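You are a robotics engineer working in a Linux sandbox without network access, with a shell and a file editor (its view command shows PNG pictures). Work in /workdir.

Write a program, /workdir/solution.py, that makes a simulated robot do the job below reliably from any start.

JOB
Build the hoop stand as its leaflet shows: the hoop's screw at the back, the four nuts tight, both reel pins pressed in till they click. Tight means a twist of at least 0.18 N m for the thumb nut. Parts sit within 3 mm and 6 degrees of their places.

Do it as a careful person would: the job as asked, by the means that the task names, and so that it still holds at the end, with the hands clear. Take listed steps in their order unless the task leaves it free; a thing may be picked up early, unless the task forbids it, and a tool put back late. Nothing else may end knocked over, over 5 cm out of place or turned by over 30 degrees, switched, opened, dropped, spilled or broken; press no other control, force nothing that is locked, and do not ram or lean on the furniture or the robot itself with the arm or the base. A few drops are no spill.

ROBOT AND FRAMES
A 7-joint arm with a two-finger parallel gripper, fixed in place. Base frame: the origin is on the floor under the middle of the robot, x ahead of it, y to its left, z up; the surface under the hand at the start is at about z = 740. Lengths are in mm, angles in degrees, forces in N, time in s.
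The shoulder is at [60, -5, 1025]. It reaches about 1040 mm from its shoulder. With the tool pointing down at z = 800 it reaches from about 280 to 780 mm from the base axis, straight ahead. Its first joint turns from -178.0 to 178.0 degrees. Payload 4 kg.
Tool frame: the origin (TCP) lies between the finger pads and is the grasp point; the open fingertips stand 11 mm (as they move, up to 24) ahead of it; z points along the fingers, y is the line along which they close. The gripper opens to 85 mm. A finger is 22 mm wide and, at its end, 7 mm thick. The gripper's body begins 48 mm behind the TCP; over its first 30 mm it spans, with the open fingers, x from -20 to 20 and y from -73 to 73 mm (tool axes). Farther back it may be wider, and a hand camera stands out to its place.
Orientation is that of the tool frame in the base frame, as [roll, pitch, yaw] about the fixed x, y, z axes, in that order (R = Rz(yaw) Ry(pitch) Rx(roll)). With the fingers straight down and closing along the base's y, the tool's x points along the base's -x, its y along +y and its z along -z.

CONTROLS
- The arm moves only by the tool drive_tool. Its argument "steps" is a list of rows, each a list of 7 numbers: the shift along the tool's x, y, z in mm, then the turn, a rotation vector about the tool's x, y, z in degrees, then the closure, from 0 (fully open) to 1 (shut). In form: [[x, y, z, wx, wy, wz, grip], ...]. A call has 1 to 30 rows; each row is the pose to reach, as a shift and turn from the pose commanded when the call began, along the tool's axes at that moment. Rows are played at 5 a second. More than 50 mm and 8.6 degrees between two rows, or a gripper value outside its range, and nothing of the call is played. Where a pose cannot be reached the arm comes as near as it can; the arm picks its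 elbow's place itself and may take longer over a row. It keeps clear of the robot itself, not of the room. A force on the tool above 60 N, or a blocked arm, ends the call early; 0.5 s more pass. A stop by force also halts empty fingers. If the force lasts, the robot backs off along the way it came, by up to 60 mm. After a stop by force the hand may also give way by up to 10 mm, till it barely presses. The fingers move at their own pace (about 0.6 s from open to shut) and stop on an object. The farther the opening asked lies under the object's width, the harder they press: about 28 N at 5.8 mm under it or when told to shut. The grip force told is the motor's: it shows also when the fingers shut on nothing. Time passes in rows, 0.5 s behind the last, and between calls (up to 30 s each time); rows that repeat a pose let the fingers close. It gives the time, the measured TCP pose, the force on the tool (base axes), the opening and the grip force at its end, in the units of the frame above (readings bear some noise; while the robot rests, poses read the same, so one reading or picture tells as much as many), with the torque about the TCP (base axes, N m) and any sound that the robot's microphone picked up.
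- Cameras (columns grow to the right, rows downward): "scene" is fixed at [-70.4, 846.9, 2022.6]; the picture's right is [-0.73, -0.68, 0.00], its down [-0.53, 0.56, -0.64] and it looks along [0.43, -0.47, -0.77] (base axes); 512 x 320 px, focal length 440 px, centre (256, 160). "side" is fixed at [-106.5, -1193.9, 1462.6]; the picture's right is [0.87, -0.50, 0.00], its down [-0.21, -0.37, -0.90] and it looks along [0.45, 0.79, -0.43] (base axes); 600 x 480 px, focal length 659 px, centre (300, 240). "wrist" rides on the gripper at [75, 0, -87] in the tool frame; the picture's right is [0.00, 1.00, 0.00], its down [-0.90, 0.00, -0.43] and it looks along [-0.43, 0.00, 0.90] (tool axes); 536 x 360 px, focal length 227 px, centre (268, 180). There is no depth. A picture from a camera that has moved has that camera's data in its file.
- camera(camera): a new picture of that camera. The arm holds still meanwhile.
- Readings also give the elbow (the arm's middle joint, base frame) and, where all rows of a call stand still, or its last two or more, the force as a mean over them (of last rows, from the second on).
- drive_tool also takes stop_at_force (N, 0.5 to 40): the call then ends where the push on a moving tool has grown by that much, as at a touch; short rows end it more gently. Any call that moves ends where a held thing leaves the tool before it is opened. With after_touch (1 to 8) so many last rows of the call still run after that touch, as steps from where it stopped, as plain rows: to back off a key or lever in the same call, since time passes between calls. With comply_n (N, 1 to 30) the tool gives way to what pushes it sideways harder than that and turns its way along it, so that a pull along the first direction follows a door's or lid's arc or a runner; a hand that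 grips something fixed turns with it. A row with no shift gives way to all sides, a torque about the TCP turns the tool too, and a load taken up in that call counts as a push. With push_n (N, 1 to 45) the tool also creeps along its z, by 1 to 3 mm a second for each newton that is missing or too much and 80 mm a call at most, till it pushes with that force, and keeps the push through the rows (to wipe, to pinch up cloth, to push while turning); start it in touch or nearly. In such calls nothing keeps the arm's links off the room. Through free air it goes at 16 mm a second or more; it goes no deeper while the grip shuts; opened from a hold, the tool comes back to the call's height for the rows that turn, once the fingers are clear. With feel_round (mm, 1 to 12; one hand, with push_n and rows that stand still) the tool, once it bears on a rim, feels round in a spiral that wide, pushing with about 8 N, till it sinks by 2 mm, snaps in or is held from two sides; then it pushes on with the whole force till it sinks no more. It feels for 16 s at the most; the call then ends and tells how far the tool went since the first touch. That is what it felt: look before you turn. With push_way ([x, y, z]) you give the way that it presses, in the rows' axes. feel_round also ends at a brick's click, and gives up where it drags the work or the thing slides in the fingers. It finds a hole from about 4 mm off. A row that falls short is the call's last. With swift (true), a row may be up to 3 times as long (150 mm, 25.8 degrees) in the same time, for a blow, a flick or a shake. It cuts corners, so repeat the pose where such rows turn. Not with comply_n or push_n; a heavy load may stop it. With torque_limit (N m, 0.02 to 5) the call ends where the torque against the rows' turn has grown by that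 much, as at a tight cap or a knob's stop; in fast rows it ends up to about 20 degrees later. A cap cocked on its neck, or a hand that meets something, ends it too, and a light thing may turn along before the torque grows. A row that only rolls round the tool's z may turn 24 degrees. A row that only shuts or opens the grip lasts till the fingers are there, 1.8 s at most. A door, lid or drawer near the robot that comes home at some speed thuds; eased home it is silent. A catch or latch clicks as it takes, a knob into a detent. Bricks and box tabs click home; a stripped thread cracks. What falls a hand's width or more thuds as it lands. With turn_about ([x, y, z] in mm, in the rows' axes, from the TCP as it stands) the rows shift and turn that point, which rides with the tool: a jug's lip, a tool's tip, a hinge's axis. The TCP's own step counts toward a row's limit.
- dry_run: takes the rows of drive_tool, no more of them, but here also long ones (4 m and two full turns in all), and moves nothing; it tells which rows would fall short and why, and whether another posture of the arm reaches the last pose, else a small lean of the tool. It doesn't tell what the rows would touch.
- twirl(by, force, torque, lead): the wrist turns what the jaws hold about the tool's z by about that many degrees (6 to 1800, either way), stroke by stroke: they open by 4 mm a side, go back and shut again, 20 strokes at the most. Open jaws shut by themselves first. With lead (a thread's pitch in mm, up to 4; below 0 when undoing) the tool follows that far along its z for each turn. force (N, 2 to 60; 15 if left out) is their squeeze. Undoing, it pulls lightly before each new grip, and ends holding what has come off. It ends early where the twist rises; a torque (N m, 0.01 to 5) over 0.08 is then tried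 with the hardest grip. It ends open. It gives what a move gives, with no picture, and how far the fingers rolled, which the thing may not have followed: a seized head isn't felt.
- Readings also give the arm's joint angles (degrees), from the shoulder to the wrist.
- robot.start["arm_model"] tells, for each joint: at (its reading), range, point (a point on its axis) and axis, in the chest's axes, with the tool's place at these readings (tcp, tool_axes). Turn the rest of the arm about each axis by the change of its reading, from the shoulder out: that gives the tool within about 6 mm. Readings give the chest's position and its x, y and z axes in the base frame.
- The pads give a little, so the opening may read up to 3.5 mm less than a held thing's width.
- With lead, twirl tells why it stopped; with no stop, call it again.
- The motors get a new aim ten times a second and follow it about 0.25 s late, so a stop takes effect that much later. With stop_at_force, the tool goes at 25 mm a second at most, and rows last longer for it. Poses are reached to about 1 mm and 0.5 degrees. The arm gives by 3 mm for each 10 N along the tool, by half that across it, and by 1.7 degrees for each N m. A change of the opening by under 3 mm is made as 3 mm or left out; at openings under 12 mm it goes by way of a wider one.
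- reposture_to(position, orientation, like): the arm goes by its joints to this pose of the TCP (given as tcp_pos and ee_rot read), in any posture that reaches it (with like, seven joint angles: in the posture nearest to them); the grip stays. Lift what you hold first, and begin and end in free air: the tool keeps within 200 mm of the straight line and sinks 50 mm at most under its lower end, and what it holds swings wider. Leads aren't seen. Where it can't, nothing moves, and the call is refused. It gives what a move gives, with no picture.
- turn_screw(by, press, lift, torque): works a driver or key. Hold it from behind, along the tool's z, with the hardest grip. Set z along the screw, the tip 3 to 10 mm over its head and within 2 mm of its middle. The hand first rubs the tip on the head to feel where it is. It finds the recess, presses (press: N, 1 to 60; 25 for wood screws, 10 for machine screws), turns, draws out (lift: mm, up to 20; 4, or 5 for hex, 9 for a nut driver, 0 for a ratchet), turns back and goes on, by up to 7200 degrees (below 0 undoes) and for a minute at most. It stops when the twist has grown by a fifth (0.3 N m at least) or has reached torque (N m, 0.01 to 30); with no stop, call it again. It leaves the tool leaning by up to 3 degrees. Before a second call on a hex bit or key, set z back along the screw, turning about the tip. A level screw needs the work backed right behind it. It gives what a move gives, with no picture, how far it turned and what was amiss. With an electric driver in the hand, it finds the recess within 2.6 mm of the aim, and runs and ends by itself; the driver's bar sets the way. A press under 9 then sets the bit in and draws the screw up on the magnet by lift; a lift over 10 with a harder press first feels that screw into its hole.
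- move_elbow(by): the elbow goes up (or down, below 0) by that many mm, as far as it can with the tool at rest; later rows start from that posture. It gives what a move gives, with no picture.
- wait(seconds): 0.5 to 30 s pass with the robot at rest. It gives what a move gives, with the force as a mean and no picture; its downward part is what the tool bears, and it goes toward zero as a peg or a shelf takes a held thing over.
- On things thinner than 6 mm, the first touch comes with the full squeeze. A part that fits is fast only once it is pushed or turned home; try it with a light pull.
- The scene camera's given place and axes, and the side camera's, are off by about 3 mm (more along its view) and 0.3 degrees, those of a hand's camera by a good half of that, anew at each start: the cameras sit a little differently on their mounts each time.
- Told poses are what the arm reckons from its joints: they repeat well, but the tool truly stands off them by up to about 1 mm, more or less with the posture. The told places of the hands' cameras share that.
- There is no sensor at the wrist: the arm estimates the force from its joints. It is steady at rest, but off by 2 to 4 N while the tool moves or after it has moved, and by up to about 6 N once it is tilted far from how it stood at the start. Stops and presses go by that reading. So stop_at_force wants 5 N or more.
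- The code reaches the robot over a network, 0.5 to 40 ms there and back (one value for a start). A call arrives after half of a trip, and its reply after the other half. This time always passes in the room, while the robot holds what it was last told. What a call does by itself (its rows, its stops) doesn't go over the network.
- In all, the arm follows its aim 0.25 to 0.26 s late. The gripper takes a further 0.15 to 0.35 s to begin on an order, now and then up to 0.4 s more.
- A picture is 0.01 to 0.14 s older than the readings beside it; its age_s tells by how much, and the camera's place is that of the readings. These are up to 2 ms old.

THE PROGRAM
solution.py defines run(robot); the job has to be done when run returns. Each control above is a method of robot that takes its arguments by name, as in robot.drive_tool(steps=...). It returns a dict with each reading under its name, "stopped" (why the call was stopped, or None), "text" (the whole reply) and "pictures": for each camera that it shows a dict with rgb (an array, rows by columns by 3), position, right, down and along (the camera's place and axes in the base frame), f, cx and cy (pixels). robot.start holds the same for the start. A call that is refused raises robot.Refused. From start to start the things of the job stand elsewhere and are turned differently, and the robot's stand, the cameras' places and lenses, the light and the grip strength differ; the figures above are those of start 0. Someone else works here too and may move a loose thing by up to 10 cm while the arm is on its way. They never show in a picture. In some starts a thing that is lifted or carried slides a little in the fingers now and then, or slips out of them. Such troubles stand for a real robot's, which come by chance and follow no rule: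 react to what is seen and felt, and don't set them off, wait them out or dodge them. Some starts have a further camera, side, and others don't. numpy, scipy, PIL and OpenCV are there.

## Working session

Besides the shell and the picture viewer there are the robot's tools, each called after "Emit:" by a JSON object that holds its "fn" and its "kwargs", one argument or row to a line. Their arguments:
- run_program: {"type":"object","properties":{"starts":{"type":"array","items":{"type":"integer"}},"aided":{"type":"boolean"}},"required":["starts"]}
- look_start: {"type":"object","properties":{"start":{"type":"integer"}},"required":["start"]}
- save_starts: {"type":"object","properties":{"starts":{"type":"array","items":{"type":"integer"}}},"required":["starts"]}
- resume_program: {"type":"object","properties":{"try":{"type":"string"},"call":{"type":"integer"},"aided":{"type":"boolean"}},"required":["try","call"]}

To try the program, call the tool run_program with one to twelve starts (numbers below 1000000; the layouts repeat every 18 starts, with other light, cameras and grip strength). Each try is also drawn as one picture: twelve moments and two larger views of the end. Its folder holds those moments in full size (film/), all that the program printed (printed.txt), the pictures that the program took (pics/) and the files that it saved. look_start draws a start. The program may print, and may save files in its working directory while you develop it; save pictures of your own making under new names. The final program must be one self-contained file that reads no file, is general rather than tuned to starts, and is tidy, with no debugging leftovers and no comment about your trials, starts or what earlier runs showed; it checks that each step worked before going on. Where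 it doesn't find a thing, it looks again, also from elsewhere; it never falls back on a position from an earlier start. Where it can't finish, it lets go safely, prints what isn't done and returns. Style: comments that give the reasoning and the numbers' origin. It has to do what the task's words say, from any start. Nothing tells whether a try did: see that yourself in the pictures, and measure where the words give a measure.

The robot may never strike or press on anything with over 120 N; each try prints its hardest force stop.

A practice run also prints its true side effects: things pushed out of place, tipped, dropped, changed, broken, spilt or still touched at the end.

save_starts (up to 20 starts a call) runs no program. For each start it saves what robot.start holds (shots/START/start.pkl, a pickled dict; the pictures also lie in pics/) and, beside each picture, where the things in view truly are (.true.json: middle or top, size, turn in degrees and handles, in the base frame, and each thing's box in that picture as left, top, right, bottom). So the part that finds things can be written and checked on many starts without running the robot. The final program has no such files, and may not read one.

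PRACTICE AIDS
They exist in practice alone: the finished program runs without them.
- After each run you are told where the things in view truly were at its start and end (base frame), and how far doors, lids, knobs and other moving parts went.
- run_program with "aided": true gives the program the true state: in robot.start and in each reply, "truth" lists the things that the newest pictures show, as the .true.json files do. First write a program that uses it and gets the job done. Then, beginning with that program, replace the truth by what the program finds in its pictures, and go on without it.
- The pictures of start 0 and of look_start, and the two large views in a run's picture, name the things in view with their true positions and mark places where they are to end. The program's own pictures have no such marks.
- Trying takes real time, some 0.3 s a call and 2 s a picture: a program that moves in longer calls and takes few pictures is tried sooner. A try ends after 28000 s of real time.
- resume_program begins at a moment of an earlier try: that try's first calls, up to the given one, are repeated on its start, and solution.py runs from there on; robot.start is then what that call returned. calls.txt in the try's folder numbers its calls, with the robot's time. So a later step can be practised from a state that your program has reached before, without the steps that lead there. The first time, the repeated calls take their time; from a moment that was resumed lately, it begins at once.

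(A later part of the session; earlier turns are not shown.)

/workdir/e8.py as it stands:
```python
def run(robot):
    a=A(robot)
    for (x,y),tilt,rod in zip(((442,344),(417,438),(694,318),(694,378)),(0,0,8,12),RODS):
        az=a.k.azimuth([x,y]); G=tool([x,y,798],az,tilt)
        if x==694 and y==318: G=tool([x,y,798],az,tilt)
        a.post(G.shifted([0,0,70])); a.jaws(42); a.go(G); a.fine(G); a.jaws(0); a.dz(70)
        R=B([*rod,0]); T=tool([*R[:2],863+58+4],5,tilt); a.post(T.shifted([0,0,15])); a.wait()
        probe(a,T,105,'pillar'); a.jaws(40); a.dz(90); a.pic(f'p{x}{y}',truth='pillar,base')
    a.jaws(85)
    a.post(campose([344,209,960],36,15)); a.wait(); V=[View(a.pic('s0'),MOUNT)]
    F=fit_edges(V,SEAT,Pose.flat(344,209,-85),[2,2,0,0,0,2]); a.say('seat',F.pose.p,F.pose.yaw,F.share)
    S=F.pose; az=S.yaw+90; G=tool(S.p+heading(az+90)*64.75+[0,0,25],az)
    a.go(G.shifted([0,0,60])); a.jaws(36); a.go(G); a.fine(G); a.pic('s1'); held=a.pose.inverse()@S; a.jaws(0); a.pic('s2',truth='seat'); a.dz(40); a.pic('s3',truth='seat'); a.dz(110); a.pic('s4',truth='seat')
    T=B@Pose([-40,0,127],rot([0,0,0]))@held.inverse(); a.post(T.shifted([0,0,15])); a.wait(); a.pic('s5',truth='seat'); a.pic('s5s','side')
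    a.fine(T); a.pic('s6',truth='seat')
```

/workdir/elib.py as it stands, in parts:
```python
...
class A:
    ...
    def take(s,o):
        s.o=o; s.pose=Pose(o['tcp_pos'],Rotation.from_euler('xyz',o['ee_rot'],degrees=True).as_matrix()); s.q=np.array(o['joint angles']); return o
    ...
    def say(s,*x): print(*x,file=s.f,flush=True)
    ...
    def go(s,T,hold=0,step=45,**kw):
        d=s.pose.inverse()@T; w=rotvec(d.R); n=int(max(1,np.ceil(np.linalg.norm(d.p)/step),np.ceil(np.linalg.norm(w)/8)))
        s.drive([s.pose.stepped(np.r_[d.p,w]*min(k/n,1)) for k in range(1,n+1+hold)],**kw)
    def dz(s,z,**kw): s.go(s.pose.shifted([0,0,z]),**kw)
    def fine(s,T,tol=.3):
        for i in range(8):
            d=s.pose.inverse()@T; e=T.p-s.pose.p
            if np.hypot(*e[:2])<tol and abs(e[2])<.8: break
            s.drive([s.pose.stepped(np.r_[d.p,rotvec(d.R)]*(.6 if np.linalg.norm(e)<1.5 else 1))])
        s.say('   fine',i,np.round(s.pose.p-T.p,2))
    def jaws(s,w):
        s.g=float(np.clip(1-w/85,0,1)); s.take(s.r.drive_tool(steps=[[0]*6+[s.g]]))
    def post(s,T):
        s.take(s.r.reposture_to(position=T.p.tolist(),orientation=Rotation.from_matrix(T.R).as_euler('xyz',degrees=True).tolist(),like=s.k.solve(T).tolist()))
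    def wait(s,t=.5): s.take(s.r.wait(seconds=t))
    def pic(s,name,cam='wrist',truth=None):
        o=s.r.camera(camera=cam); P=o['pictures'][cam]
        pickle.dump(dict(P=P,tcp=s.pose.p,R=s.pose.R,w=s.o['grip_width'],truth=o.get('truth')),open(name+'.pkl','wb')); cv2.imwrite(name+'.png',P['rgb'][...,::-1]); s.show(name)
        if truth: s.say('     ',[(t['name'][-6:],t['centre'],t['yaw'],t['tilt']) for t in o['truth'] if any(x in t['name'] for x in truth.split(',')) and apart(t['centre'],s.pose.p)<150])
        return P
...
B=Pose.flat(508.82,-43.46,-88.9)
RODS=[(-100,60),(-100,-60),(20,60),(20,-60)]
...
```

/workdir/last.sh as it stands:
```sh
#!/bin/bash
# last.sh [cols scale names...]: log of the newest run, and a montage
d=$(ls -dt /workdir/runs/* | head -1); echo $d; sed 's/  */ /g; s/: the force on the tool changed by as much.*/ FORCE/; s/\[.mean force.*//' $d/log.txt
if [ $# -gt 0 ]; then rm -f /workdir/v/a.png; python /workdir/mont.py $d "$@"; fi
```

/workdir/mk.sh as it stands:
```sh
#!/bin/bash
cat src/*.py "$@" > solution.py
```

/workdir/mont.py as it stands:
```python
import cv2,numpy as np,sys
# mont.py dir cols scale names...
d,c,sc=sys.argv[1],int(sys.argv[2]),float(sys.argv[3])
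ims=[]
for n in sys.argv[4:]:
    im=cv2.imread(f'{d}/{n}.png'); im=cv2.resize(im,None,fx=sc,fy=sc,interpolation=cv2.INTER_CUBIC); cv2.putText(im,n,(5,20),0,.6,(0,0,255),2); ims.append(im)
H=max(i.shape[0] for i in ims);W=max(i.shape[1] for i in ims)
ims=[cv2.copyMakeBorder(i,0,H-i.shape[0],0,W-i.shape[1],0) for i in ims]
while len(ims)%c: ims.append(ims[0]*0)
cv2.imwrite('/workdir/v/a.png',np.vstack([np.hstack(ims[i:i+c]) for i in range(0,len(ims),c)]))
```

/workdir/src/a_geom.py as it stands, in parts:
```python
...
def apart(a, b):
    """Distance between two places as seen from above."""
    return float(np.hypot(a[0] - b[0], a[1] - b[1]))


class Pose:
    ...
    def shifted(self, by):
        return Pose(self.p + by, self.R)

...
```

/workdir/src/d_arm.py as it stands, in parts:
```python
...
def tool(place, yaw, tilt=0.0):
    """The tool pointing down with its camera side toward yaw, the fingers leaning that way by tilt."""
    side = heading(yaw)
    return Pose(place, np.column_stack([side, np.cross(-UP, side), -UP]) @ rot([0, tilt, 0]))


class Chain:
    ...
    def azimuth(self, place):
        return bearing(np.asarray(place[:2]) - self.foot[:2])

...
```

```bash
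cd /workdir; ./last.sh 3 1 s8 h1 h3 h5 k3 k6
```

```text
/workdir/runs/014_start4
 fine 0 [0. 0. 0.]
seat probe t 156.5 p [506.6, 61.3, 842.8] r [-179.8, 0.1, 1.1] F [1.1, -2.7, 5.3] M [0.37, 0.14, 0.12] w 20.4 32.7 
s7 t 156.5 p [506.6, 61.3, 842.8] r [-179.8, 0.1, 1.1] F [1.1, -2.7, 5.3] M [0.37, 0.14, 0.12] w 20.4 32.7 
 [('d base', [508.0, -43.0, 801.0], -89.0, 0), ('t ring', [508.0, -3.0, 824.0], -89.0, 1)]
s8 t 159.0 p [506.2, 61.7, 911.5] r [-179.8, 0.0, 1.2] F [0.4, -2.5, 0.5] M [0.4, 0.0, 0.07] w 33.5 0.0 
 [('d base', [508.0, -43.0, 801.0], -89.0, 0), ('t ring', [508.0, -3.0, 823.0], -89.0, 0)]
h0 t 164.0 p [500.0, -285.0, 856.7] r [-179.8, -15.1, -30.0] F [1.4, -0.2, 1.1] M [0.04, 0.23, 0.11] w 85.2 0.0 
hoop [ 544.23795426 -310.35259928 740. ] -14.999999999999998 0.9291666666666667
 fine 2 [-0.04 -0.25 0. ]
h1 t 168.8 p [513.2, -364.3, 771.0] r [179.7, 0.0, -29.6] F [-0.1, -2.2, 0.6] M [0.23, -0.17, 0.02] w 25.6 0.1 
h2 t 169.9 p [512.8, -364.5, 770.7] r [179.6, 0.0, -29.6] F [-0.6, -2.1, 0.7] M [0.35, -0.32, 0.1] w 8.8 32.5 
 [('y hoop', [545.0, -305.0, 748.0], -15.0, 0)]
h3 t 171.3 p [512.2, -364.5, 910.2] r [179.6, 0.1, -29.6] F [1.0, -1.1, 0.1] M [0.06, -0.04, 0.01] w 8.8 33.4 
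 [('y hoop', [544.0, -305.0, 888.0], -15.0, 0)]
h4 t 178.7 p [447.3, 11.3, 901.1] r [179.6, -0.1, -103.6] F [0.6, -1.7, -0.2] M [0.18, -0.02, 0.19] w 8.8 33.0 
 [('d base', [508.0, -43.0, 801.0], -89.0, 0), ('y hoop', [513.0, -3.0, 878.0], -89.0, 0)]
 fine 3 [-0.11 0.21 -0.1 ]
hoop probe t 183.9 p [448.3, 11.0, 856.7] r [179.7, 0.0, -103.6] F [0.4, 0.2, 2.7] M [-0.21, -0.16, -0.02] w 8.8 32.5 
h5 t 183.9 p [448.3, 11.0, 856.7] r [179.7, 0.0, -103.6] F [0.4, 0.2, 2.7] M [-0.21, -0.16, -0.02] w 8.8 32.5 
 [('d base', [508.0, -43.0, 801.0], -89.0, 0), ('t ring', [508.0, -3.0, 824.0], -89.0, 0), ('y hoop', [514.0, -3.0, 834.0], -89.0, 0)]
h6 t 185.9 p [447.1, 11.2, 927.0] r [179.9, 0.0, -103.5] F [1.9, -0.9, 0.6] M [0.18, 0.28, 0.03] w 22.0 0.0 
 [('d base', [508.0, -43.0, 801.0], -89.0, 0), ('t ring', [508.0, -3.0, 823.0], -89.0, 0), ('y hoop', [514.0, -3.0, 834.0], -89.0, 0)]
k0 t 194.4 p [487.7, 171.4, 856.2] r [-179.9, -14.8, 21.8] F [0.3, -1.0, 1.9] M [0.0, -0.08, -0.01] w 85.2 0.0 
clamp [534.13514121 189.42321191 740. ] -87.81855038863876 0.9742990654205608
 fine 7 [-0.31 -0.03 0. ]
k1 t 203.8 p [531.3, 255.6, 766.5] r [179.8, 0.2, 2.3] F [1.7, -1.6, 1.3] M [0.33, 0.1, 0.05] w 31.6 0.1 
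k2 t 205.2 p [531.3, 255.6, 766.4] r [179.8, 0.2, 2.3] F [1.6, -1.6, 1.3] M [0.35, 0.11, 0.04] w 17.6 32.7 
 [('p ring', [534.0, 190.0, 745.0], -88.0, 0)]
k3 t 206.5 p [531.1, 255.3, 916.4] r [179.8, 0.2, 2.3] F [0.7, -1.2, -0.7] M [0.33, -0.11, 0.07] w 17.6 33.0 
 [('p ring', [534.0, 189.0, 895.0], -88.0, 0)]
k4 t 209.3 p [506.5, 62.9, 903.4] r [179.8, 0.3, 1.3] F [-0.1, 0.6, 0.2] M [0.06, -0.01, -0.08] w 17.6 33.0 
 [('p ring', [508.0, -3.0, 882.0], -89.0, 0)]
 fine 5 [ 0.23 -0.05 -0.2 ]
clamp probe t 214.8 p [506.5, 62.2, 868.2] r [179.8, 0.1, 1.2] F [0.1, 1.0, 1.5] M [-0.13, 0.15, -0.01] w 17.6 32.9 
k5 t 214.8 p [506.5, 62.2, 868.2] r [179.8, 0.1, 1.2] F [0.1, 1.0, 1.5] M [-0.13, 0.15, -0.01] w 17.6 32.9 
 [('d base', [508.0, -43.0, 801.0], -89.0, 0), ('t ring', [508.0, -3.0, 823.0], -89.0, 0), ('y hoop', [514.0, -3.0, 834.0], -89.0, 0), ('p ring', [508.0, -3.0, 847.0], -89.0, 0)]
k6 t 216.9 p [506.7, 62.1, 938.2] r [179.8, 0.0, 1.2] F [0.2, -2.3, 1.0] M [0.38, -0.08, 0.09] w 30.4 0.1 
 [('d base', [508.0, -43.0, 801.0], -89.0, 0), ('t ring', [508.0, -3.0, 823.0], -89.0, 0), ('y hoop', [514.0, -3.0, 834.0], -89.0, 0), ('p ring', [508.0, -4.0, 846.0], -89.0, 0)]
```

View /workdir/v/a.png

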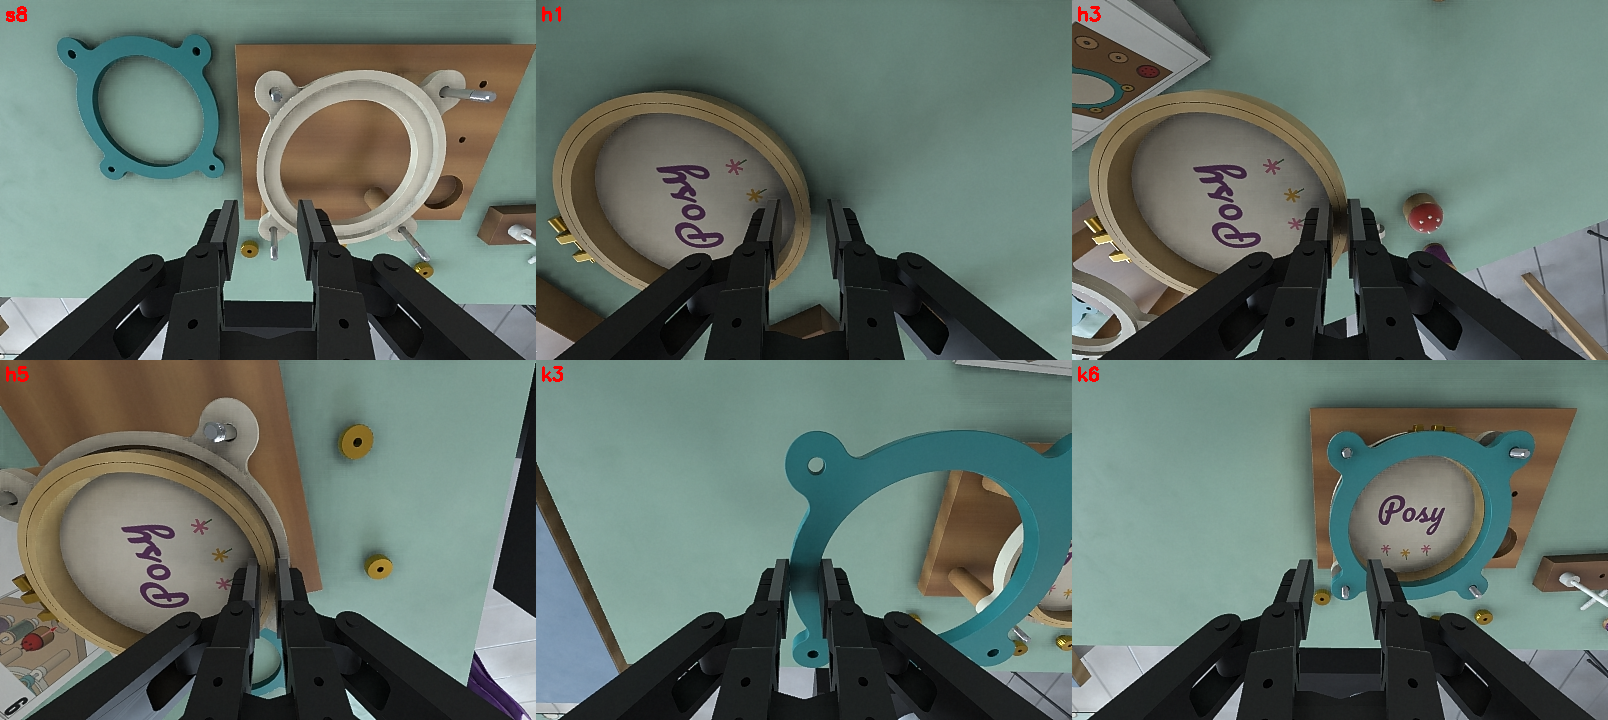

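```bash
cd /workdir; tail -1 runs/014_start4/calls.txt | cut -c1-200; cat > e10.py <<'E'
def run(robot):
    a=A(robot)
    for k,((x,y),rod,off) in enumerate(zip(((352,85),(366,-37)),RODS[1::2],(0,1.0))):
        az=a.k.azimuth([x,y]); G=tool([x,y,766.5],az)
        a.jaws(42); a.post(G.shifted([0,0,150])); a.go(G); a.fine(G); a.pic(f'n{k}a'); a.jaws(0); a.dz(140); a.pic(f'n{k}b',truth='nut')
        R=B([*rod,0]); T=tool([R[0]+off,R[1],889.5+4],0); a.post(T.shifted([0,0,10])); a.wait(); a.fine(T); a.pic(f'n{k}c',truth='nut')
        a.dz(-12,step=2,stop_at_force=5); a.pic(f'n{k}d',truth='nut')
        for j in range(5):
            a.take(robot.twirl(by=1800,lead=1,torque=.25,force=15 if k==0 else 30)); a.say(a.o['text'].split('\n')[-3:],a.q); a.pic(f'n{k}e{j}',truth='nut,base')
            if a.o['stopped']: break
        a.g=.5; a.dz(40)
E
./mk.sh elib.py e10.py
```

```text
197 216.9 s camera
```

Emit:
{"fn": "resume_program", "kwargs": {
  "try": "014_start4",
  "call": 197,
  "aided": true
}}

```text
start 4: the program ran to its end; ended at 568 s after 62 calls; force stops 0; side effects: none; picture: runs/015_start4/film.png
truly, at the start (base frame, mm): hoop stand base middle [508.0, -43.0, 801.0], turned -89.0 degrees; seat ring middle [344.0, 209.0, 746.0], turned -85.0 degrees; embroidery hoop middle [545.0, -304.0, 748.0], turned -15.0 degrees; clamp ring middle [534.0, 190.0, 744.0], turned -88.0 degrees; stand pillar middle [694.0, 318.0, 767.0], turned 48.0 degrees; stand pillar middle [417.0, 438.0, 767.0], turned 111.0 degrees; stand pillar middle [694.0, 378.0, 767.0], turned -83.0 degrees; stand pillar middle [442.0, 344.0, 767.0], turned 13.0 degrees; purple floss reel middle [299.0, -402.0, 761.0], turned -90.0 degrees; green floss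 reel middle [594.0, -516.0, 761.0], turned -101.0 degrees; pincushion middle [381.0, -413.0, 760.0], turned -141.0 degrees; thumb nut middle [352.0, 85.0, 747.0], turned -97.0 degrees; thumb nut middle [366.0, -37.0, 747.0], turned -13.0 degrees; thumb nut middle [301.0, -99.0, 747.0], turned 154.0 degrees; thumb nut middle [315.0, -173.0, 747.0], turned -26.0 degrees; reel pin middle [401.0, -259.0, 785.0], turned -86.0 degrees
truly, at the end (base frame, mm): hoop stand base middle [507.0, -43.0, 801.0], turned -89.0 degrees; seat ring middle [507.0, -3.0, 823.0], turned -89.0 degrees; embroidery hoop middle [513.0, -3.0, 834.0], turned -90.0 degrees; clamp ring middle [506.0, -3.0, 855.0], turned -89.0 degrees; stand pillar middle [567.0, -62.0, 789.0], turned 24.0 degrees; stand pillar middle [446.0, 56.0, 789.0], turned 66.0 degrees; stand pillar middle [447.0, -64.0, 789.0], turned -108.0 degrees; stand pillar middle [566.0, 58.0, 789.0], turned -24.0 degrees; purple floss reel middle [299.0, -402.0, 761.0], turned -90.0 degrees; green floss reel middle [594.0, -516.0, 761.0], turned -101.0 degrees; pincushion middle [381.0, -413.0, 760.0], turned -141.0 degrees; thumb nut middle [446.0, 56.0, 856.0], turned 30.0 degrees; thumb nut middle [447.0, -64.0, 866.0], turned 115.0 degrees; thumb nut middle [301.0, -99.0, 747.0], turned 154.0 degrees; thumb nut middle [315.0, -173.0, 747.0], turned -26.0 degrees; reel pin middle [401.0, -259.0, 785.0], turned -86.0 degrees
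```

```bash
cd /workdir; ./last.sh 3 1 n0a n0b n0c n0d n0e0 n1e0
```

```text
/workdir/runs/015_start4
 fine 7 [-0.3 0.2 0.3]
n0a t 226.8 p [351.7, 85.2, 766.8] r [179.9, 0.0, 16.3] F [-0.4, -1.1, 2.2] M [0.1, -0.08, -0.18] w 42.4 0.0 
n0b t 229.7 p [351.5, 85.1, 907.1] r [-180.0, 0.0, 16.2] F [0.0, -1.0, -0.8] M [-0.09, -0.01, -0.15] w 25.2 32.6 
 [('mb nut', [352.0, 85.0, 887.0], -97.0, 0), ('mb nut', [366.0, -37.0, 747.0], -13.0, 0)]
 fine 1 [-0.01 -0.07 0.3 ]
n0c t 232.8 p [446.9, 55.3, 893.8] r [-180.0, 0.1, 0.1] F [1.6, -0.9, 0.7] M [0.11, 0.07, 0.18] w 25.2 33.1 
 [('mb nut', [447.0, 55.0, 874.0], -113.0, 0), ('mb nut', [366.0, -37.0, 747.0], -13.0, 0)]
n0d t 234.7 p [446.4, 55.7, 883.5] r [-180.0, 0.1, 0.1] F [0.6, 0.2, 1.4] M [0.02, -0.13, 0.0] w 25.2 32.6 stopped in row 6 FORCE
 [('mb nut', [446.0, 55.0, 864.0], -112.0, 0), ('mb nut', [366.0, -37.0, 747.0], -13.0, 0)]
['chest axes: [[1.0, 0.0, 0.0], [0.0, 1.0, 0.0], [0.0, 0.0, 1.0]]', 'fingers rolled: 930.0', 'strokes: 6'] [ 53. 36.8 67.9 113.4 -41.2 58.1 -175.6]
n0e0 t 298.6 p [446.3, 55.2, 880.2] r [179.6, 0.3, 149.7] F [1.4, -0.1, 0.7] M [0.04, 0.02, 0.13] w 37.6 0.1 
 [('d base', [508.0, -43.0, 801.0], -89.0, 0), ('mb nut', [446.0, 55.0, 861.0], 43.0, 0), ('mb nut', [366.0, -37.0, 747.0], -13.0, 0)]
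['chest axes: [[1.0, 0.0, 0.0], [0.0, 1.0, 0.0], [0.0, 0.0, 1.0]]', 'fingers rolled: 720.0', 'strokes: 5'] [ 53.8 37.7 68.7 113.5 -41.7 58.2 -175.7]
n0e1 t 357.6 p [445.8, 55.9, 877.5] r [-179.9, 0.5, 149.5] F [0.8, 0.5, 0.7] M [-0.15, -0.09, 0.2] w 37.6 0.1 
 [('d base', [508.0, -43.0, 801.0], -89.0, 0), ('mb nut', [446.0, 56.0, 859.0], 44.0, 0), ('mb nut', [366.0, -37.0, 747.0], -13.0, 0)]
['chest axes: [[1.0, 0.0, 0.0], [0.0, 1.0, 0.0], [0.0, 0.0, 1.0]]', 'fingers rolled: 900.0', 'strokes: 6'] [ 54.7 39.1 70. 113.4 -42.5 58.8 -175.7]
n0e2 t 429.8 p [446.2, 55.8, 875.3] r [-179.2, 0.7, 149.0] F [0.0, 0.1, -0.6] M [0.07, 0.11, 0.2] w 37.6 0.1 
 [('d base', [508.0, -43.0, 801.0], -89.0, 0), ('mb nut', [446.0, 56.0, 857.0], -136.0, 0), ('mb nut', [366.0, -37.0, 747.0], -13.0, 0)]
['fingers rolled: 214.0', 'strokes: 4', 'stopped: the twist at the wrist rose to the torque asked for'] [ 32.2 25.6 31.5 113. -17. 45.8 -70.9]
n0e3 t 467.9 p [445.3, 56.6, 874.3] r [-179.9, -1.0, -79.6] F [1.9, -1.3, 1.0] M [0.04, 0.2, -0.13] w 37.6 0.1 the twist at the wrist rose to the torque asked for 
 [('d base', [507.0, -43.0, 801.0], -89.0, 0), ('mb nut', [446.0, 56.0, 856.0], 29.0, 0), ('mb nut', [366.0, -37.0, 747.0], -13.0, 0)]
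 fine 7 [ 2. -0.2 2.3]
n1a t 481.3 p [368.0, -37.2, 768.8] r [179.8, -0.7, -6.9] F [14.5, -2.2, 57.6] M [-0.79, -3.7, 0.05] w 42.4 0.1 
n1b t 484.3 p [366.2, -39.2, 879.6] r [-179.4, 9.2, -6.8] F [-0.6, 1.3, -0.7] M [-0.02, -0.09, 0.08] w 25.2 32.8 
 [('mb nut', [446.0, 56.0, 856.0], 29.0, 0), ('mb nut', [360.0, -38.0, 859.0], -13.0, 10), ('mb nut', [301.0, -99.0, 747.0], 154.0, 0), ('mb nut', [315.0, -173.0, 747.0], -26.0, 0)]
 fine 7 [ 0.08 0.01 -0.3 ]
n1c t 491.4 p [450.3, -64.6, 893.2] r [-180.0, 0.2, -0.3] F [-0.8, 0.5, -0.8] M [-0.16, -0.15, 0.03] w 25.2 32.9 
 [('mb nut', [446.0, 56.0, 856.0], 29.0, 0), ('mb nut', [448.0, -65.0, 872.0], -6.0, 1)]
n1d t 492.9 p [450.1, -64.5, 888.7] r [-180.0, 0.2, -0.3] F [0.0, -0.3, 1.8] M [-0.04, -0.09, -0.1] w 25.2 32.8 stopped in row 5 FORCE
 [('mb nut', [446.0, 56.0, 856.0], 29.0, 0), ('mb nut', [447.0, -65.0, 867.0], -6.0, 1)]
['chest axes: [[1.0, 0.0, 0.0], [0.0, 1.0, 0.0], [0.0, 0.0, 1.0]]', 'fingers rolled: 950.0', 'strokes: 6'] [ 40.1 40.9 77.4 111.4 -44. 65.4 -175.3]
n1e0 t 564.0 p [447.4, -62.6, 896.9] r [-179.6, 0.5, 129.6] F [-0.1, -0.5, 0.7] M [-0.05, -0.07, 0.09] w 38.0 0.1 
 [('d base', [507.0, -43.0, 801.0], -89.0, 0), ('mb nut', [446.0, 56.0, 856.0], 30.0, 0), ('mb nut', [447.0, -64.0, 866.0], 114.0, 4)]
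['fingers rolled: 0.0', 'strokes: 0', 'stopped: the jaws are shut, and hold nothing'] [ 40.1 40.8 77.5 111.3 -43.9 65.5 -175.4]
n1e1 t 566.6 p [447.6, -62.3, 897.8] r [-179.6, 0.5, 129.6] F [-0.1, -0.5, 2.4] M [0.06, -0.12, 0.11] w 0.0 26.0 the jaws are shut, and hold nothing 
 [('d base', [507.0, -43.0, 801.0], -89.0, 0), ('mb nut', [446.0, 56.0, 856.0], 30.0, 0), ('mb nut', [447.0, -64.0, 866.0], 118.0, 5)]
```

View /workdir/v/a.png

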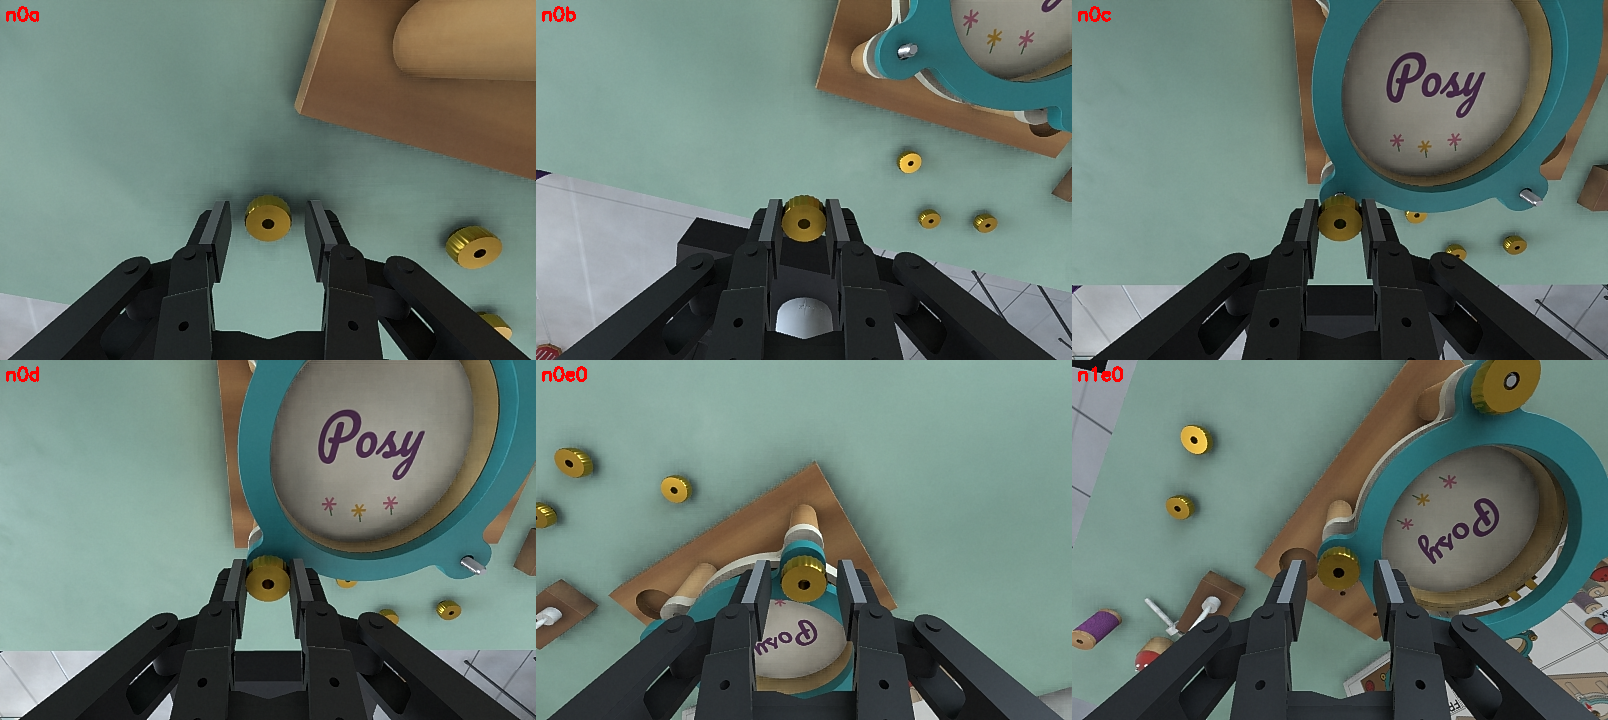

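```bash
cd /workdir; cat > e11.py <<'E'
def run(robot):
    a=A(robot)
    for k,((x,y),rod,dy) in enumerate(zip(((352,85),(366,-37),(301,-99),(315,-173)),(RODS[1],RODS[2],RODS[0],RODS[3]),(0,80,0,0))):
        az=a.k.azimuth([x,y]); G=tool([x,y,766.5],az+dy)
        a.post(G.shifted([0,0,150])); a.jaws(42); a.go(G); a.fine(G); a.jaws(0); a.dz(140)
        R=B([*rod,0]); T=tool([R[0],R[1],889.5+4],a.k.azimuth(R)-75); a.post(T.shifted([0,0,10])); a.wait(); a.fine(T)
        a.dz(-14,step=2,stop_at_force=5); a.pic(f'n{k}d',truth='nut')
        left=1900
        while left>20:
            a.take(robot.twirl(by=min(left,900),lead=1,torque=.1)); left-=a.o['fingers rolled']; a.say(a.o['text'].split('\n')[-3:],a.q); a.pic(f'n{k}e{int(left)}',truth='nut,clamp')
            if a.o['stopped']: break
        a.g=.5
        if k<3: a.dz(40)
E
./mk.sh elib.py e11.py
```

```text
(no output)
```

Emit:
{"fn": "resume_program", "kwargs": {
  "try": "014_start4",
  "call": 197,
  "aided": true
}}

```text
start 4: the program ran to its end; ended at 647 s after 82 calls; force stops 0; side effects: none; picture: runs/016_start4/film.png
truly, at the start (base frame, mm): hoop stand base middle [508.0, -43.0, 801.0], turned -89.0 degrees; seat ring middle [344.0, 209.0, 746.0], turned -85.0 degrees; embroidery hoop middle [545.0, -304.0, 748.0], turned -15.0 degrees; clamp ring middle [534.0, 190.0, 744.0], turned -88.0 degrees; stand pillar middle [694.0, 318.0, 767.0], turned 48.0 degrees; stand pillar middle [417.0, 438.0, 767.0], turned 111.0 degrees; stand pillar middle [694.0, 378.0, 767.0], turned -83.0 degrees; stand pillar middle [442.0, 344.0, 767.0], turned 13.0 degrees; purple floss reel middle [299.0, -402.0, 761.0], turned -90.0 degrees; green floss reel middle [594.0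, -516.0, 761.0], turned -101.0 degrees; pincushion middle [381.0, -413.0, 760.0], turned -141.0 degrees; thumb nut middle [352.0, 85.0, 747.0], turned -97.0 degrees; thumb nut middle [366.0, -37.0, 747.0], turned -13.0 degrees; thumb nut middle [301.0, -99.0, 747.0], turned 154.0 degrees; thumb nut middle [315.0, -173.0, 747.0], turned -26.0 degrees; reel pin middle [401.0, -259.0, 785.0], turned -86.0 degrees
truly, at the end (base frame, mm): hoop stand base middle [508.0, -43.0, 801.0], turned -89.0 degrees; seat ring middle [507.0, -3.0, 823.0], turned -89.0 degrees; embroidery hoop middle [514.0, -3.0, 834.0], turned -89.0 degrees; clamp ring middle [507.0, -4.0, 846.0], turned -89.0 degrees; stand pillar middle [569.0, -62.0, 789.0], turned 25.0 degrees; stand pillar middle [446.0, 56.0, 789.0], turned 67.0 degrees; stand pillar middle [448.0, -65.0, 789.0], turned -107.0 degrees; stand pillar middle [566.0, 58.0, 789.0], turned -24.0 degrees; purple floss reel middle [299.0, -402.0, 761.0], turned -90.0 degrees; green floss reel middle [594.0, -516.0, 761.0], turned -101.0 degrees; pincushion middle [381.0, -413.0, 760.0], turned -141.0 degrees; thumb nut middle [446.0, 55.0, 858.0], turned 88.0 degrees; thumb nut middle [568.0, -62.0, 859.0], turned 95.0 degrees; thumb nut middle [614.0, 6.0, 753.0], turned 105.0 degrees; thumb nut middle [291.0, -67.0, 747.0], turned -105.0 degrees; reel pin middle [401.0, -259.0, 785.0], turned -86.0 degrees
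```

```bash
cd /workdir; ./last.sh | sed "s/'chest axes[^']*', //; s/('mb nut', \[[0-9., -]*747.0\][^)]*),*//g"; tail -1 runs/016*/calls.txt
```

```text
/workdir/runs/016_start4
 fine 7 [ 0.2 -0.2 0.2]
 fine 1 [-0.01 -0.17 0.3 ]
n0d t 238.2 p [446.2, 55.6, 883.3] r [179.9, -0.3, -67.2] F [-0.3, -1.0, 2.7] M [0.18, -0.29, 0.03] w 25.2 32.8 stopped in row 7 FORCE
 [('mb nut', [446.0, 55.0, 864.0], -179.0, 0), ]
['fingers rolled: 870.0', 'strokes: 6'] [ 56.2 43.4 77.3 112.8 -47.5 65.5 -175.5]
n0e1030 t 301.8 p [445.8, 55.4, 880.4] r [-179.9, -0.4, 143.2] F [-0.4, -0.2, 0.3] M [0.16, -0.22, -0.01] w 37.6 0.1 
 [('p ring', [507.0, -4.0, 846.0], -89.0, 0), ('mb nut', [446.0, 55.0, 861.0], 36.0, 0), ]
['fingers rolled: 720.0', 'strokes: 5'] [ 56.2 43.4 77.2 113.3 -48.1 64.9 -174.9]
n0e310 t 360.9 p [446.1, 55.4, 878.2] r [179.8, -0.1, 143.3] F [-0.8, -0.2, 1.3] M [0.06, -0.2, -0.11] w 37.6 0.0 
 [('p ring', [507.0, -4.0, 846.0], -89.0, 0), ('mb nut', [446.0, 56.0, 859.0], 38.0, 0), ]
['fingers rolled: 310.0', 'strokes: 3'] [ 46.6 31.7 55.6 113. -33.4 52.8 -140.4]
n0e0 t 391.7 p [446.4, 55.9, 877.3] r [179.7, 0.1, -166.7] F [0.6, -0.5, 0.6] M [0.03, 0.08, 0.1] w 37.6 0.0 
 [('p ring', [507.0, -4.0, 846.0], -89.0, 0), ('mb nut', [446.0, 56.0, 859.0], 88.0, 0), ]
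 fine 2 [-0.1 0. -0.3]
 fine 1 [-0.09 -0.2 -0.6 ]
n1d t 422.8 p [568.8, -62.0, 888.7] r [179.9, 0.1, -82.0] F [0.4, -0.6, 0.9] M [0.15, -0.02, -0.07] w 25.2 32.6 stopped in row 6 FORCE
 [('mb nut', [569.0, -63.0, 869.0], -168.0, 0)]
['fingers rolled: 850.0', 'strokes: 6'] [ 22.6 43.7 52.4 88.1 -36.9 66.5 -174.8]
n1e1050 t 484.6 p [568.4, -62.2, 887.6] r [179.7, 0.1, 147.9] F [0.8, -0.1, 1.0] M [-0.23, -0.09, -0.06] w 38.0 0.1 
 [('p ring', [507.0, -4.0, 846.0], -89.0, 0), ('mb nut', [568.0, -62.0, 862.0], 62.0, 0)]
['fingers rolled: 720.0', 'strokes: 5'] [ 23.2 44.1 53.3 88.5 -37.7 66.4 -174.4]
n1e330 t 543.7 p [567.6, -61.5, 885.4] r [179.8, 0.3, 147.8] F [0.2, -0.9, 1.3] M [0.12, -0.06, -0.13] w 38.0 0.0 
 [('p ring', [507.0, -3.0, 846.0], -89.0, 0), ('mb nut', [568.0, -62.0, 860.0], 64.0, 0)]
['fingers rolled: 330.0', 'strokes: 3'] [ 20.2 41.7 46.5 88.5 -32.5 63.4 -148.6]
n1e0 t 575.4 p [568.3, -61.5, 885.5] r [-179.7, 0.5, 177.8] F [-1.1, 0.4, -0.4] M [-0.02, -0.13, 0.06] w 38.0 0.0 
 [('p ring', [507.0, -3.0, 846.0], -89.0, 0), ('mb nut', [569.0, -62.0, 859.0], 95.0, 0)]
 fine 7 [0.8 0. 0.8]
 fine 1 [ 0.01 -0.27 0.2 ]
n2d t 603.0 p [567.3, 57.7, 889.7] r [180.0, 0.0, -68.7] F [0.4, -0.1, 2.0] M [-0.15, 0.1, -0.05] w 25.2 32.7 stopped in row 5 FORCE
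 [('mb nut', [446.0, 56.0, 859.0], 88.0, 0), ('mb nut', [569.0, -62.0, 859.0], 95.0, 0), ('mb nut', [567.0, 58.0, 870.0], 108.0, 1)]
['fingers rolled: 130.0', 'strokes: 2', 'stopped: the grip shut on nothing'] [ 8.5 35.9 3.9 86.7 -3. 57.7 -22.4]
n2e1770 t 625.0 p [567.3, 56.8, 886.9] r [-179.9, 0.3, -18.8] F [1.5, -1.0, 0.3] M [0.0, 0.09, -0.12] w 0.0 26.8 the grip shut on nothing 
 [('p ring', [507.0, -4.0, 846.0], -89.0, 0), ('mb nut', [446.0, 55.0, 859.0], 88.0, 0), ('mb nut', [568.0, -62.0, 859.0], 95.0, 0), ('mb nut', [614.0, 6.0, 753.0], 105.0, 90)]
 fine 5 [-0.1 -0.2 0. ]
 fine 1 [0.08 0.21 0.2 ]
n3d t 644.8 p [449.4, -64.7, 886.7] r [-180.0, 0.0, -84.4] F [0.6, -0.6, 1.8] M [0.19, 0.08, 0.12] w 0.0 26.5 stopped in row 6 FORCE
 [('mb nut', [446.0, 55.0, 859.0], 88.0, 0), ('mb nut', [568.0, -62.0, 859.0], 95.0, 0)]
['fingers rolled: 0.0', 'strokes: 0', 'stopped: the jaws are shut, and hold nothing'] [ -8.4 23.1 1.6 110.1 -0.9 46.7 -73.8]
n3e1900 t 646.9 p [449.5, -64.7, 886.6] r [-180.0, 0.0, -84.4] F [0.7, -0.7, 0.9] M [0.22, 0.05, 0.1] w 0.0 26.4 the jaws are shut, and hold nothing 
 [('p ring', [507.0, -4.0, 846.0], -89.0, 0), ('mb nut', [446.0, 55.0, 858.0], 88.0, 0), ('mb nut', [568.0, -62.0, 859.0], 95.0, 0)]
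279 646.9 s camera
```

```bash
cd /workdir; cat > e12.py <<'E'
def run(robot):
    a=A(robot); a.dz(40); a.jaws(40)
    R=[446.2,55.6]; az=a.k.azimuth(R); T=tool([*R,877.5],az+140); a.post(T.shifted([0,0,35])); a.go(T); a.fine(T); a.jaws(0); a.pic('t0',truth='nut')
    tot=0
    for st in [20]*14:
        a.take(robot.drive_tool(steps=[[0,0,st/360*f,0,0,st*f,1] for f in (.5,1)])); tot+=st; m=a.o['moment']; F=a.o['wrist_force']
        o=robot.camera(camera='wrist'); n=[t for t in o['truth'] if 'nut' in t['name'] and apart(t['centre'],R)<9][0]; c=[t for t in o['truth'] if 'clamp' in t['name']]
        a.say(tot,'yaw',a.o['ee_rot'][2],'M',m[2],'F',F,'nut',n['yaw'],n['centre'][2],a.o['stopped'],[(t['centre'],t['tilt']) for t in c],[l for l in a.o['text'].split('\n') if 'sound' in l or 'heard' in l])
    a.jaws(38); a.go(T); a.fine(T); a.jaws(0)
    for st in [20]*14:
        a.take(robot.drive_tool(steps=[[0,0,0,0,0,st*f,1] for f in (.5,1)])); tot+=st; m=a.o['moment']; F=a.o['wrist_force']
        o=robot.camera(camera='wrist'); n=[t for t in o['truth'] if 'nut' in t['name'] and apart(t['centre'],R)<9][0]; c=[t for t in o['truth'] if 'clamp' in t['name']]
        a.say(tot,'yaw',a.o['ee_rot'][2],'M',m[2],'F',F,'nut',n['yaw'],n['centre'][2],a.o['stopped'],[(t['centre'],t['tilt']) for t in c],[l for l in a.o['text'].split('\n') if 'sound' in l or 'heard' in l])
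E
./mk.sh elib.py e12.py; cut -c1-150 runs/016*/calls.txt | sed -n '255,279p'; ls runs/016*/film
```

```text
255 599.7 s reposture_to
256 600.7 s wait
257 601.5 s drive_tool
258 603.0 s drive_tool
259 603.0 s camera
260 625.0 s twirl
261 625.0 s camera
262 626.2 s drive_tool
263 628.8 s reposture_to
264 629.5 s drive_tool
265 630.8 s drive_tool
266 631.5 s drive_tool
267 632.2 s drive_tool
268 632.9 s drive_tool
269 633.6 s drive_tool
270 634.4 s drive_tool
271 635.7 s drive_tool
272 637.0 s drive_tool
273 641.4 s reposture_to
274 642.4 s wait
275 643.1 s drive_tool
276 644.8 s drive_tool
277 644.9 s camera
278 646.9 s twirl
279 646.9 s camera
00_217s.png
01_229s.png
02_302s.png
03_361s.png
04_392s.png
05_419s.png
06_419s.png
07_485s.png
08_544s.png
09_575s.png
10_625s.png
11_647s.png
```

Emit:
{"fn": "resume_program", "kwargs": {
  "try": "016_start4",
  "call": 279,
  "aided": true
}}

```text
start 4: the program crashed; ended at 694 s after 69 calls; force stops 0; side effects: stand nut0 is still touched; picture: runs/017_start4/film.png
truly, at the start (base frame, mm): hoop stand base middle [508.0, -43.0, 801.0], turned -89.0 degrees; seat ring middle [344.0, 209.0, 746.0], turned -85.0 degrees; embroidery hoop middle [545.0, -304.0, 748.0], turned -15.0 degrees; clamp ring middle [534.0, 190.0, 744.0], turned -88.0 degrees; stand pillar middle [694.0, 318.0, 767.0], turned 48.0 degrees; stand pillar middle [417.0, 438.0, 767.0], turned 111.0 degrees; stand pillar middle [694.0, 378.0, 767.0], turned -83.0 degrees; stand pillar middle [442.0, 344.0, 767.0], turned 13.0 degrees; purple floss reel middle [299.0, -402.0, 761.0], turned -90.0 degrees; green floss reel middle [594.0, -516.0, 761.0], turned -101.0 degrees; pincushion middle [381.0, -413.0, 760.0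], turned -141.0 degrees; thumb nut middle [352.0, 85.0, 747.0], turned -97.0 degrees; thumb nut middle [366.0, -37.0, 747.0], turned -13.0 degrees; thumb nut middle [301.0, -99.0, 747.0], turned 154.0 degrees; thumb nut middle [315.0, -173.0, 747.0], turned -26.0 degrees; reel pin middle [401.0, -259.0, 785.0], turned -86.0 degrees
truly, at the end (base frame, mm): hoop stand base middle [503.0, -46.0, 801.0], turned -87.0 degrees; seat ring middle [501.0, -5.0, 823.0], turned -87.0 degrees; embroidery hoop middle [508.0, -5.0, 834.0], turned -87.0 degrees; clamp ring middle [501.0, -6.0, 847.0], turned -87.0 degrees; stand pillar middle [565.0, -63.0, 789.0], turned 26.0 degrees; stand pillar middle [439.0, 51.0, 789.0], turned 68.0 degrees; stand pillar middle [444.0, -69.0, 789.0], turned -105.0 degrees; stand pillar middle [559.0, 57.0, 789.0], turned -22.0 degrees; purple floss reel middle [299.0, -402.0, 761.0], turned -90.0 degrees; green floss reel middle [594.0, -516.0, 761.0], turned -101.0 degrees; pincushion middle [381.0, -413.0, 760.0], turned -141.0 degrees; thumb nut middle [438.0, 51.0, 858.0], turned 133.0 degrees; thumb nut middle [564.0, -63.0, 859.0], turned 97.0 degrees; thumb nut middle [614.0, 6.0, 753.0], turned 105.0 degrees; thumb nut middle [291.0, -67.0, 747.0], turned -105.0 degrees; reel pin middle [401.0, -259.0, 785.0], turned -86.0 degrees
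Traceback (most recent call last):
  File "solution.py", line 421, in run
    o=robot.camera(camera='wrist'); n=[t for t in o['truth'] if 'nut' in t['name'] and apart(t['centre'],R)<9][0]; c=[t for t in o['truth'] if 'clamp' in t['name']]
                                      ~~~~~~~~~~~~~~~~~~~~~~~~~~~~~~~~~~~~~~~~~~~~~~~~~~~~~~~~~~~~~~~~~~~~~~~~^^^
IndexError: list index out of range
```

```bash
cd /workdir; ./last.sh
```

```text
/workdir/runs/017_start4
 fine 2 [-0.1 0.2 0.2]
t0 t 663.6 p [446.0, 55.6, 877.6] r [179.9, 0.0, 148.2] F [-0.1, -0.9, 0.6] M [-0.02, -0.1, -0.02] w 25.2 32.8 
 [('mb nut', [446.0, 55.0, 859.0], 88.0, 0)]
20 yaw 128.1 M 0.09 F [-1.9, -2.7, 2.2] nut 68.0 858.0 None [([507.0, -3.0, 846.0], 0)] []
40 yaw 108.1 M 0.08 F [-1.0, -2.9, 0.9] nut 48.0 858.0 None [([507.0, -3.0, 846.0], 0)] []
60 yaw 88.0 M 0.08 F [-1.4, -2.0, 1.4] nut 28.0 858.0 None [([507.0, -3.0, 846.0], 0)] []
80 yaw 68.3 M 0.09 F [-1.1, -2.4, 1.0] nut 8.0 858.0 None [([507.0, -3.0, 846.0], 0)] []
100 yaw 48.3 M 0.13 F [-0.4, -1.7, 1.1] nut -12.0 858.0 None [([507.0, -3.0, 846.0], 0)] []
120 yaw 28.2 M -0.12 F [-1.2, -2.2, 1.3] nut -32.0 858.0 None [([507.0, -3.0, 846.0], 0)] []
140 yaw 8.1 M 0.11 F [-0.6, -1.4, 1.8] nut -52.0 858.0 None [([507.0, -3.0, 846.0], 0)] []
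160 yaw -11.8 M 0.1 F [-0.4, -2.8, 0.6] nut -72.0 858.0 None [([507.0, -3.0, 846.0], 0)] []
180 yaw -32.1 M 0.13 F [-1.3, -3.5, -0.4] nut -92.0 858.0 None [([507.0, -3.0, 846.0], 0)] []
200 yaw -52.0 M 0.09 F [-0.1, -0.6, 0.5] nut -112.0 858.0 None [([507.0, -3.0, 847.0], 0)] []
220 yaw -71.9 M 0.11 F [-0.7, -1.1, 1.3] nut -132.0 858.0 None [([507.0, -3.0, 847.0], 0)] []
240 yaw -91.9 M -0.14 F [-1.2, 1.6, 0.0] nut -152.0 858.0 None [([507.0, -3.0, 847.0], 0)] []
260 yaw -112.0 M 0.04 F [1.0, 0.6, -0.5] nut -172.0 858.0 None [([507.0, -3.0, 847.0], 0)] []
280 yaw -131.6 M 0.22 F [-0.8, -0.4, 1.5] nut 169.0 858.0 None [([507.0, -3.0, 847.0], 0)] []
 fine 2 [ 0. -0.2 0.1]
300 yaw 128.4 M 0.09 F [-0.8, -0.2, 1.8] nut 149.0 858.0 None [([507.0, -3.0, 847.0], 0)] []
320 yaw 116.7 M 0.23 F [0.8, 2.8, 0.7] nut 137.0 858.0 None [([506.0, -3.0, 847.0], 0)] []
340 yaw 116.5 M 0.22 F [3.2, 4.4, 0.8] nut 137.0 858.0 None [([506.0, -3.0, 847.0], 0)] []
360 yaw 116.3 M 0.13 F [2.9, 4.1, 0.9] nut 137.0 858.0 None [([506.0, -3.0, 847.0], 0)] []
380 yaw 116.0 M 0.08 F [0.7, 3.4, 1.4] nut 136.0 858.0 None [([505.0, -3.0, 847.0], 0)] []
400 yaw 115.8 M 0.1 F [1.4, 6.0, 1.5] nut 136.0 858.0 None [([505.0, -3.0, 847.0], 0)] []
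420 yaw 115.3 M 0.17 F [3.4, 7.5, 3.2] nut 136.0 858.0 None [([505.0, -3.0, 847.0], 0)] []
440 yaw 115.2 M 0.04 F [2.7, 7.7, 3.6] nut 135.0 858.0 None [([504.0, -4.0, 847.0], 0)] []
460 yaw 115.1 M 0.16 F [3.2, 7.4, 3.1] nut 135.0 858.0 None [([504.0, -4.0, 847.0], 0)] []
480 yaw 114.4 M 0.11 F [2.7, 6.2, 3.0] nut 134.0 858.0 None [([503.0, -4.0, 847.0], 0)] []
500 yaw 114.4 M 0.05 F [3.1, 6.9, 3.5] nut 134.0 858.0 None [([503.0, -5.0, 847.0], 0)] []
520 yaw 114.4 M 0.09 F [2.6, 6.1, 2.5] nut 134.0 858.0 None [([502.0, -5.0, 847.0], 0)] []
540 yaw 113.8 M 0.15 F [2.7, 6.6, 2.7] nut 133.0 858.0 None [([502.0, -5.0, 847.0], 0)] []
```

```bash
cd /workdir; for d in runs/01[3-7]*; do echo $d; ls -l --time-style=+%T $d | awk '{print $6,$7}' | sort | sed -n '2p;3p;$p' | tr '\n' ' '; echo; done; ls -l --time-style=+%T e8.py e9.py e10.py e11.py e12.py; ls -l --time-style=+%T runs/016*/*.pkl | awk '{print $6,$7}' | sort;  ls -l --time-style=+%T runs/004*/log.txt runs/004*/s0.pkl runs/004*/c5.pkl runs/004*/film.png; nproc; uptime
```

```text
runs/013_start4
00:00:00 calls.txt 00:00:00 film.png 12:19:36 film 
runs/014_start4
00:00:00 calls.txt 00:00:00 film.png 12:25:12 film 
runs/015_start4
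00:00:00 calls.txt 00:00:00 film.png 12:42:30 film 
runs/016_start4
00:00:00 calls.txt 00:00:00 film.png 13:05:48 film 
runs/017_start4
00:00:00 calls.txt 00:00:00 film.png 13:36:27 film 
-rw-r--r-- 1 agent agent  765 12:25:29 e10.py
-rw-r--r-- 1 agent agent  801 12:43:19 e11.py
-rw-r--r-- 1 agent agent 1316 13:06:14 e12.py
-rw-r--r-- 1 agent agent 1172 12:13:41 e8.py
-rw-r--r-- 1 agent agent 1575 12:20:00 e9.py
12:44:08 runs/016_start4/n0d.pkl
12:46:52 runs/016_start4/n0e1030.pkl
12:49:28 runs/016_start4/n0e310.pkl
12:51:10 runs/016_start4/n0e0.pkl
12:51:45 runs/016_start4/n1d.pkl
12:55:28 runs/016_start4/n1e1050.pkl
12:59:12 runs/016_start4/n1e330.pkl
13:01:12 runs/016_start4/n1e0.pkl
13:01:46 runs/016_start4/n2d.pkl
13:02:44 runs/016_start4/n2e1770.pkl
13:03:10 runs/016_start4/n3d.pkl
13:03:27 runs/016_start4/n3e1900.pkl
-rw-r--r-- 1 agent agent  581717 11:44:08 runs/004_start18/c5.pkl
-rw-r--r-- 1 agent agent 1553423 00:00:00 runs/004_start18/film.png
-rw-r--r-- 1 agent agent  581717 11:42:40 runs/004_start18/s0.pkl
-rw-r--r-- 1 agent agent  581717 11:44:06 runs/004_start19/c5.pkl
-rw-r--r-- 1 agent agent 1580963 00:00:00 runs/004_start19/film.png
-rw-r--r-- 1 agent agent  581717 11:42:43 runs/004_start19/s0.pkl
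-rw-r--r-- 1 agent agent  581717 11:44:10 runs/004_start20/c5.pkl
-rw-r--r-- 1 agent agent 1588897 00:00:00 runs/004_start20/film.png
-rw-r--r-- 1 agent agent  581717 11:42:41 runs/004_start20/s0.pkl
2
 13:36:53 up  2:10,  0 users,  load average: 0.00, 0.00, 0.00ls: cannot access 'runs/004*/log.txt': No such file or directory
```

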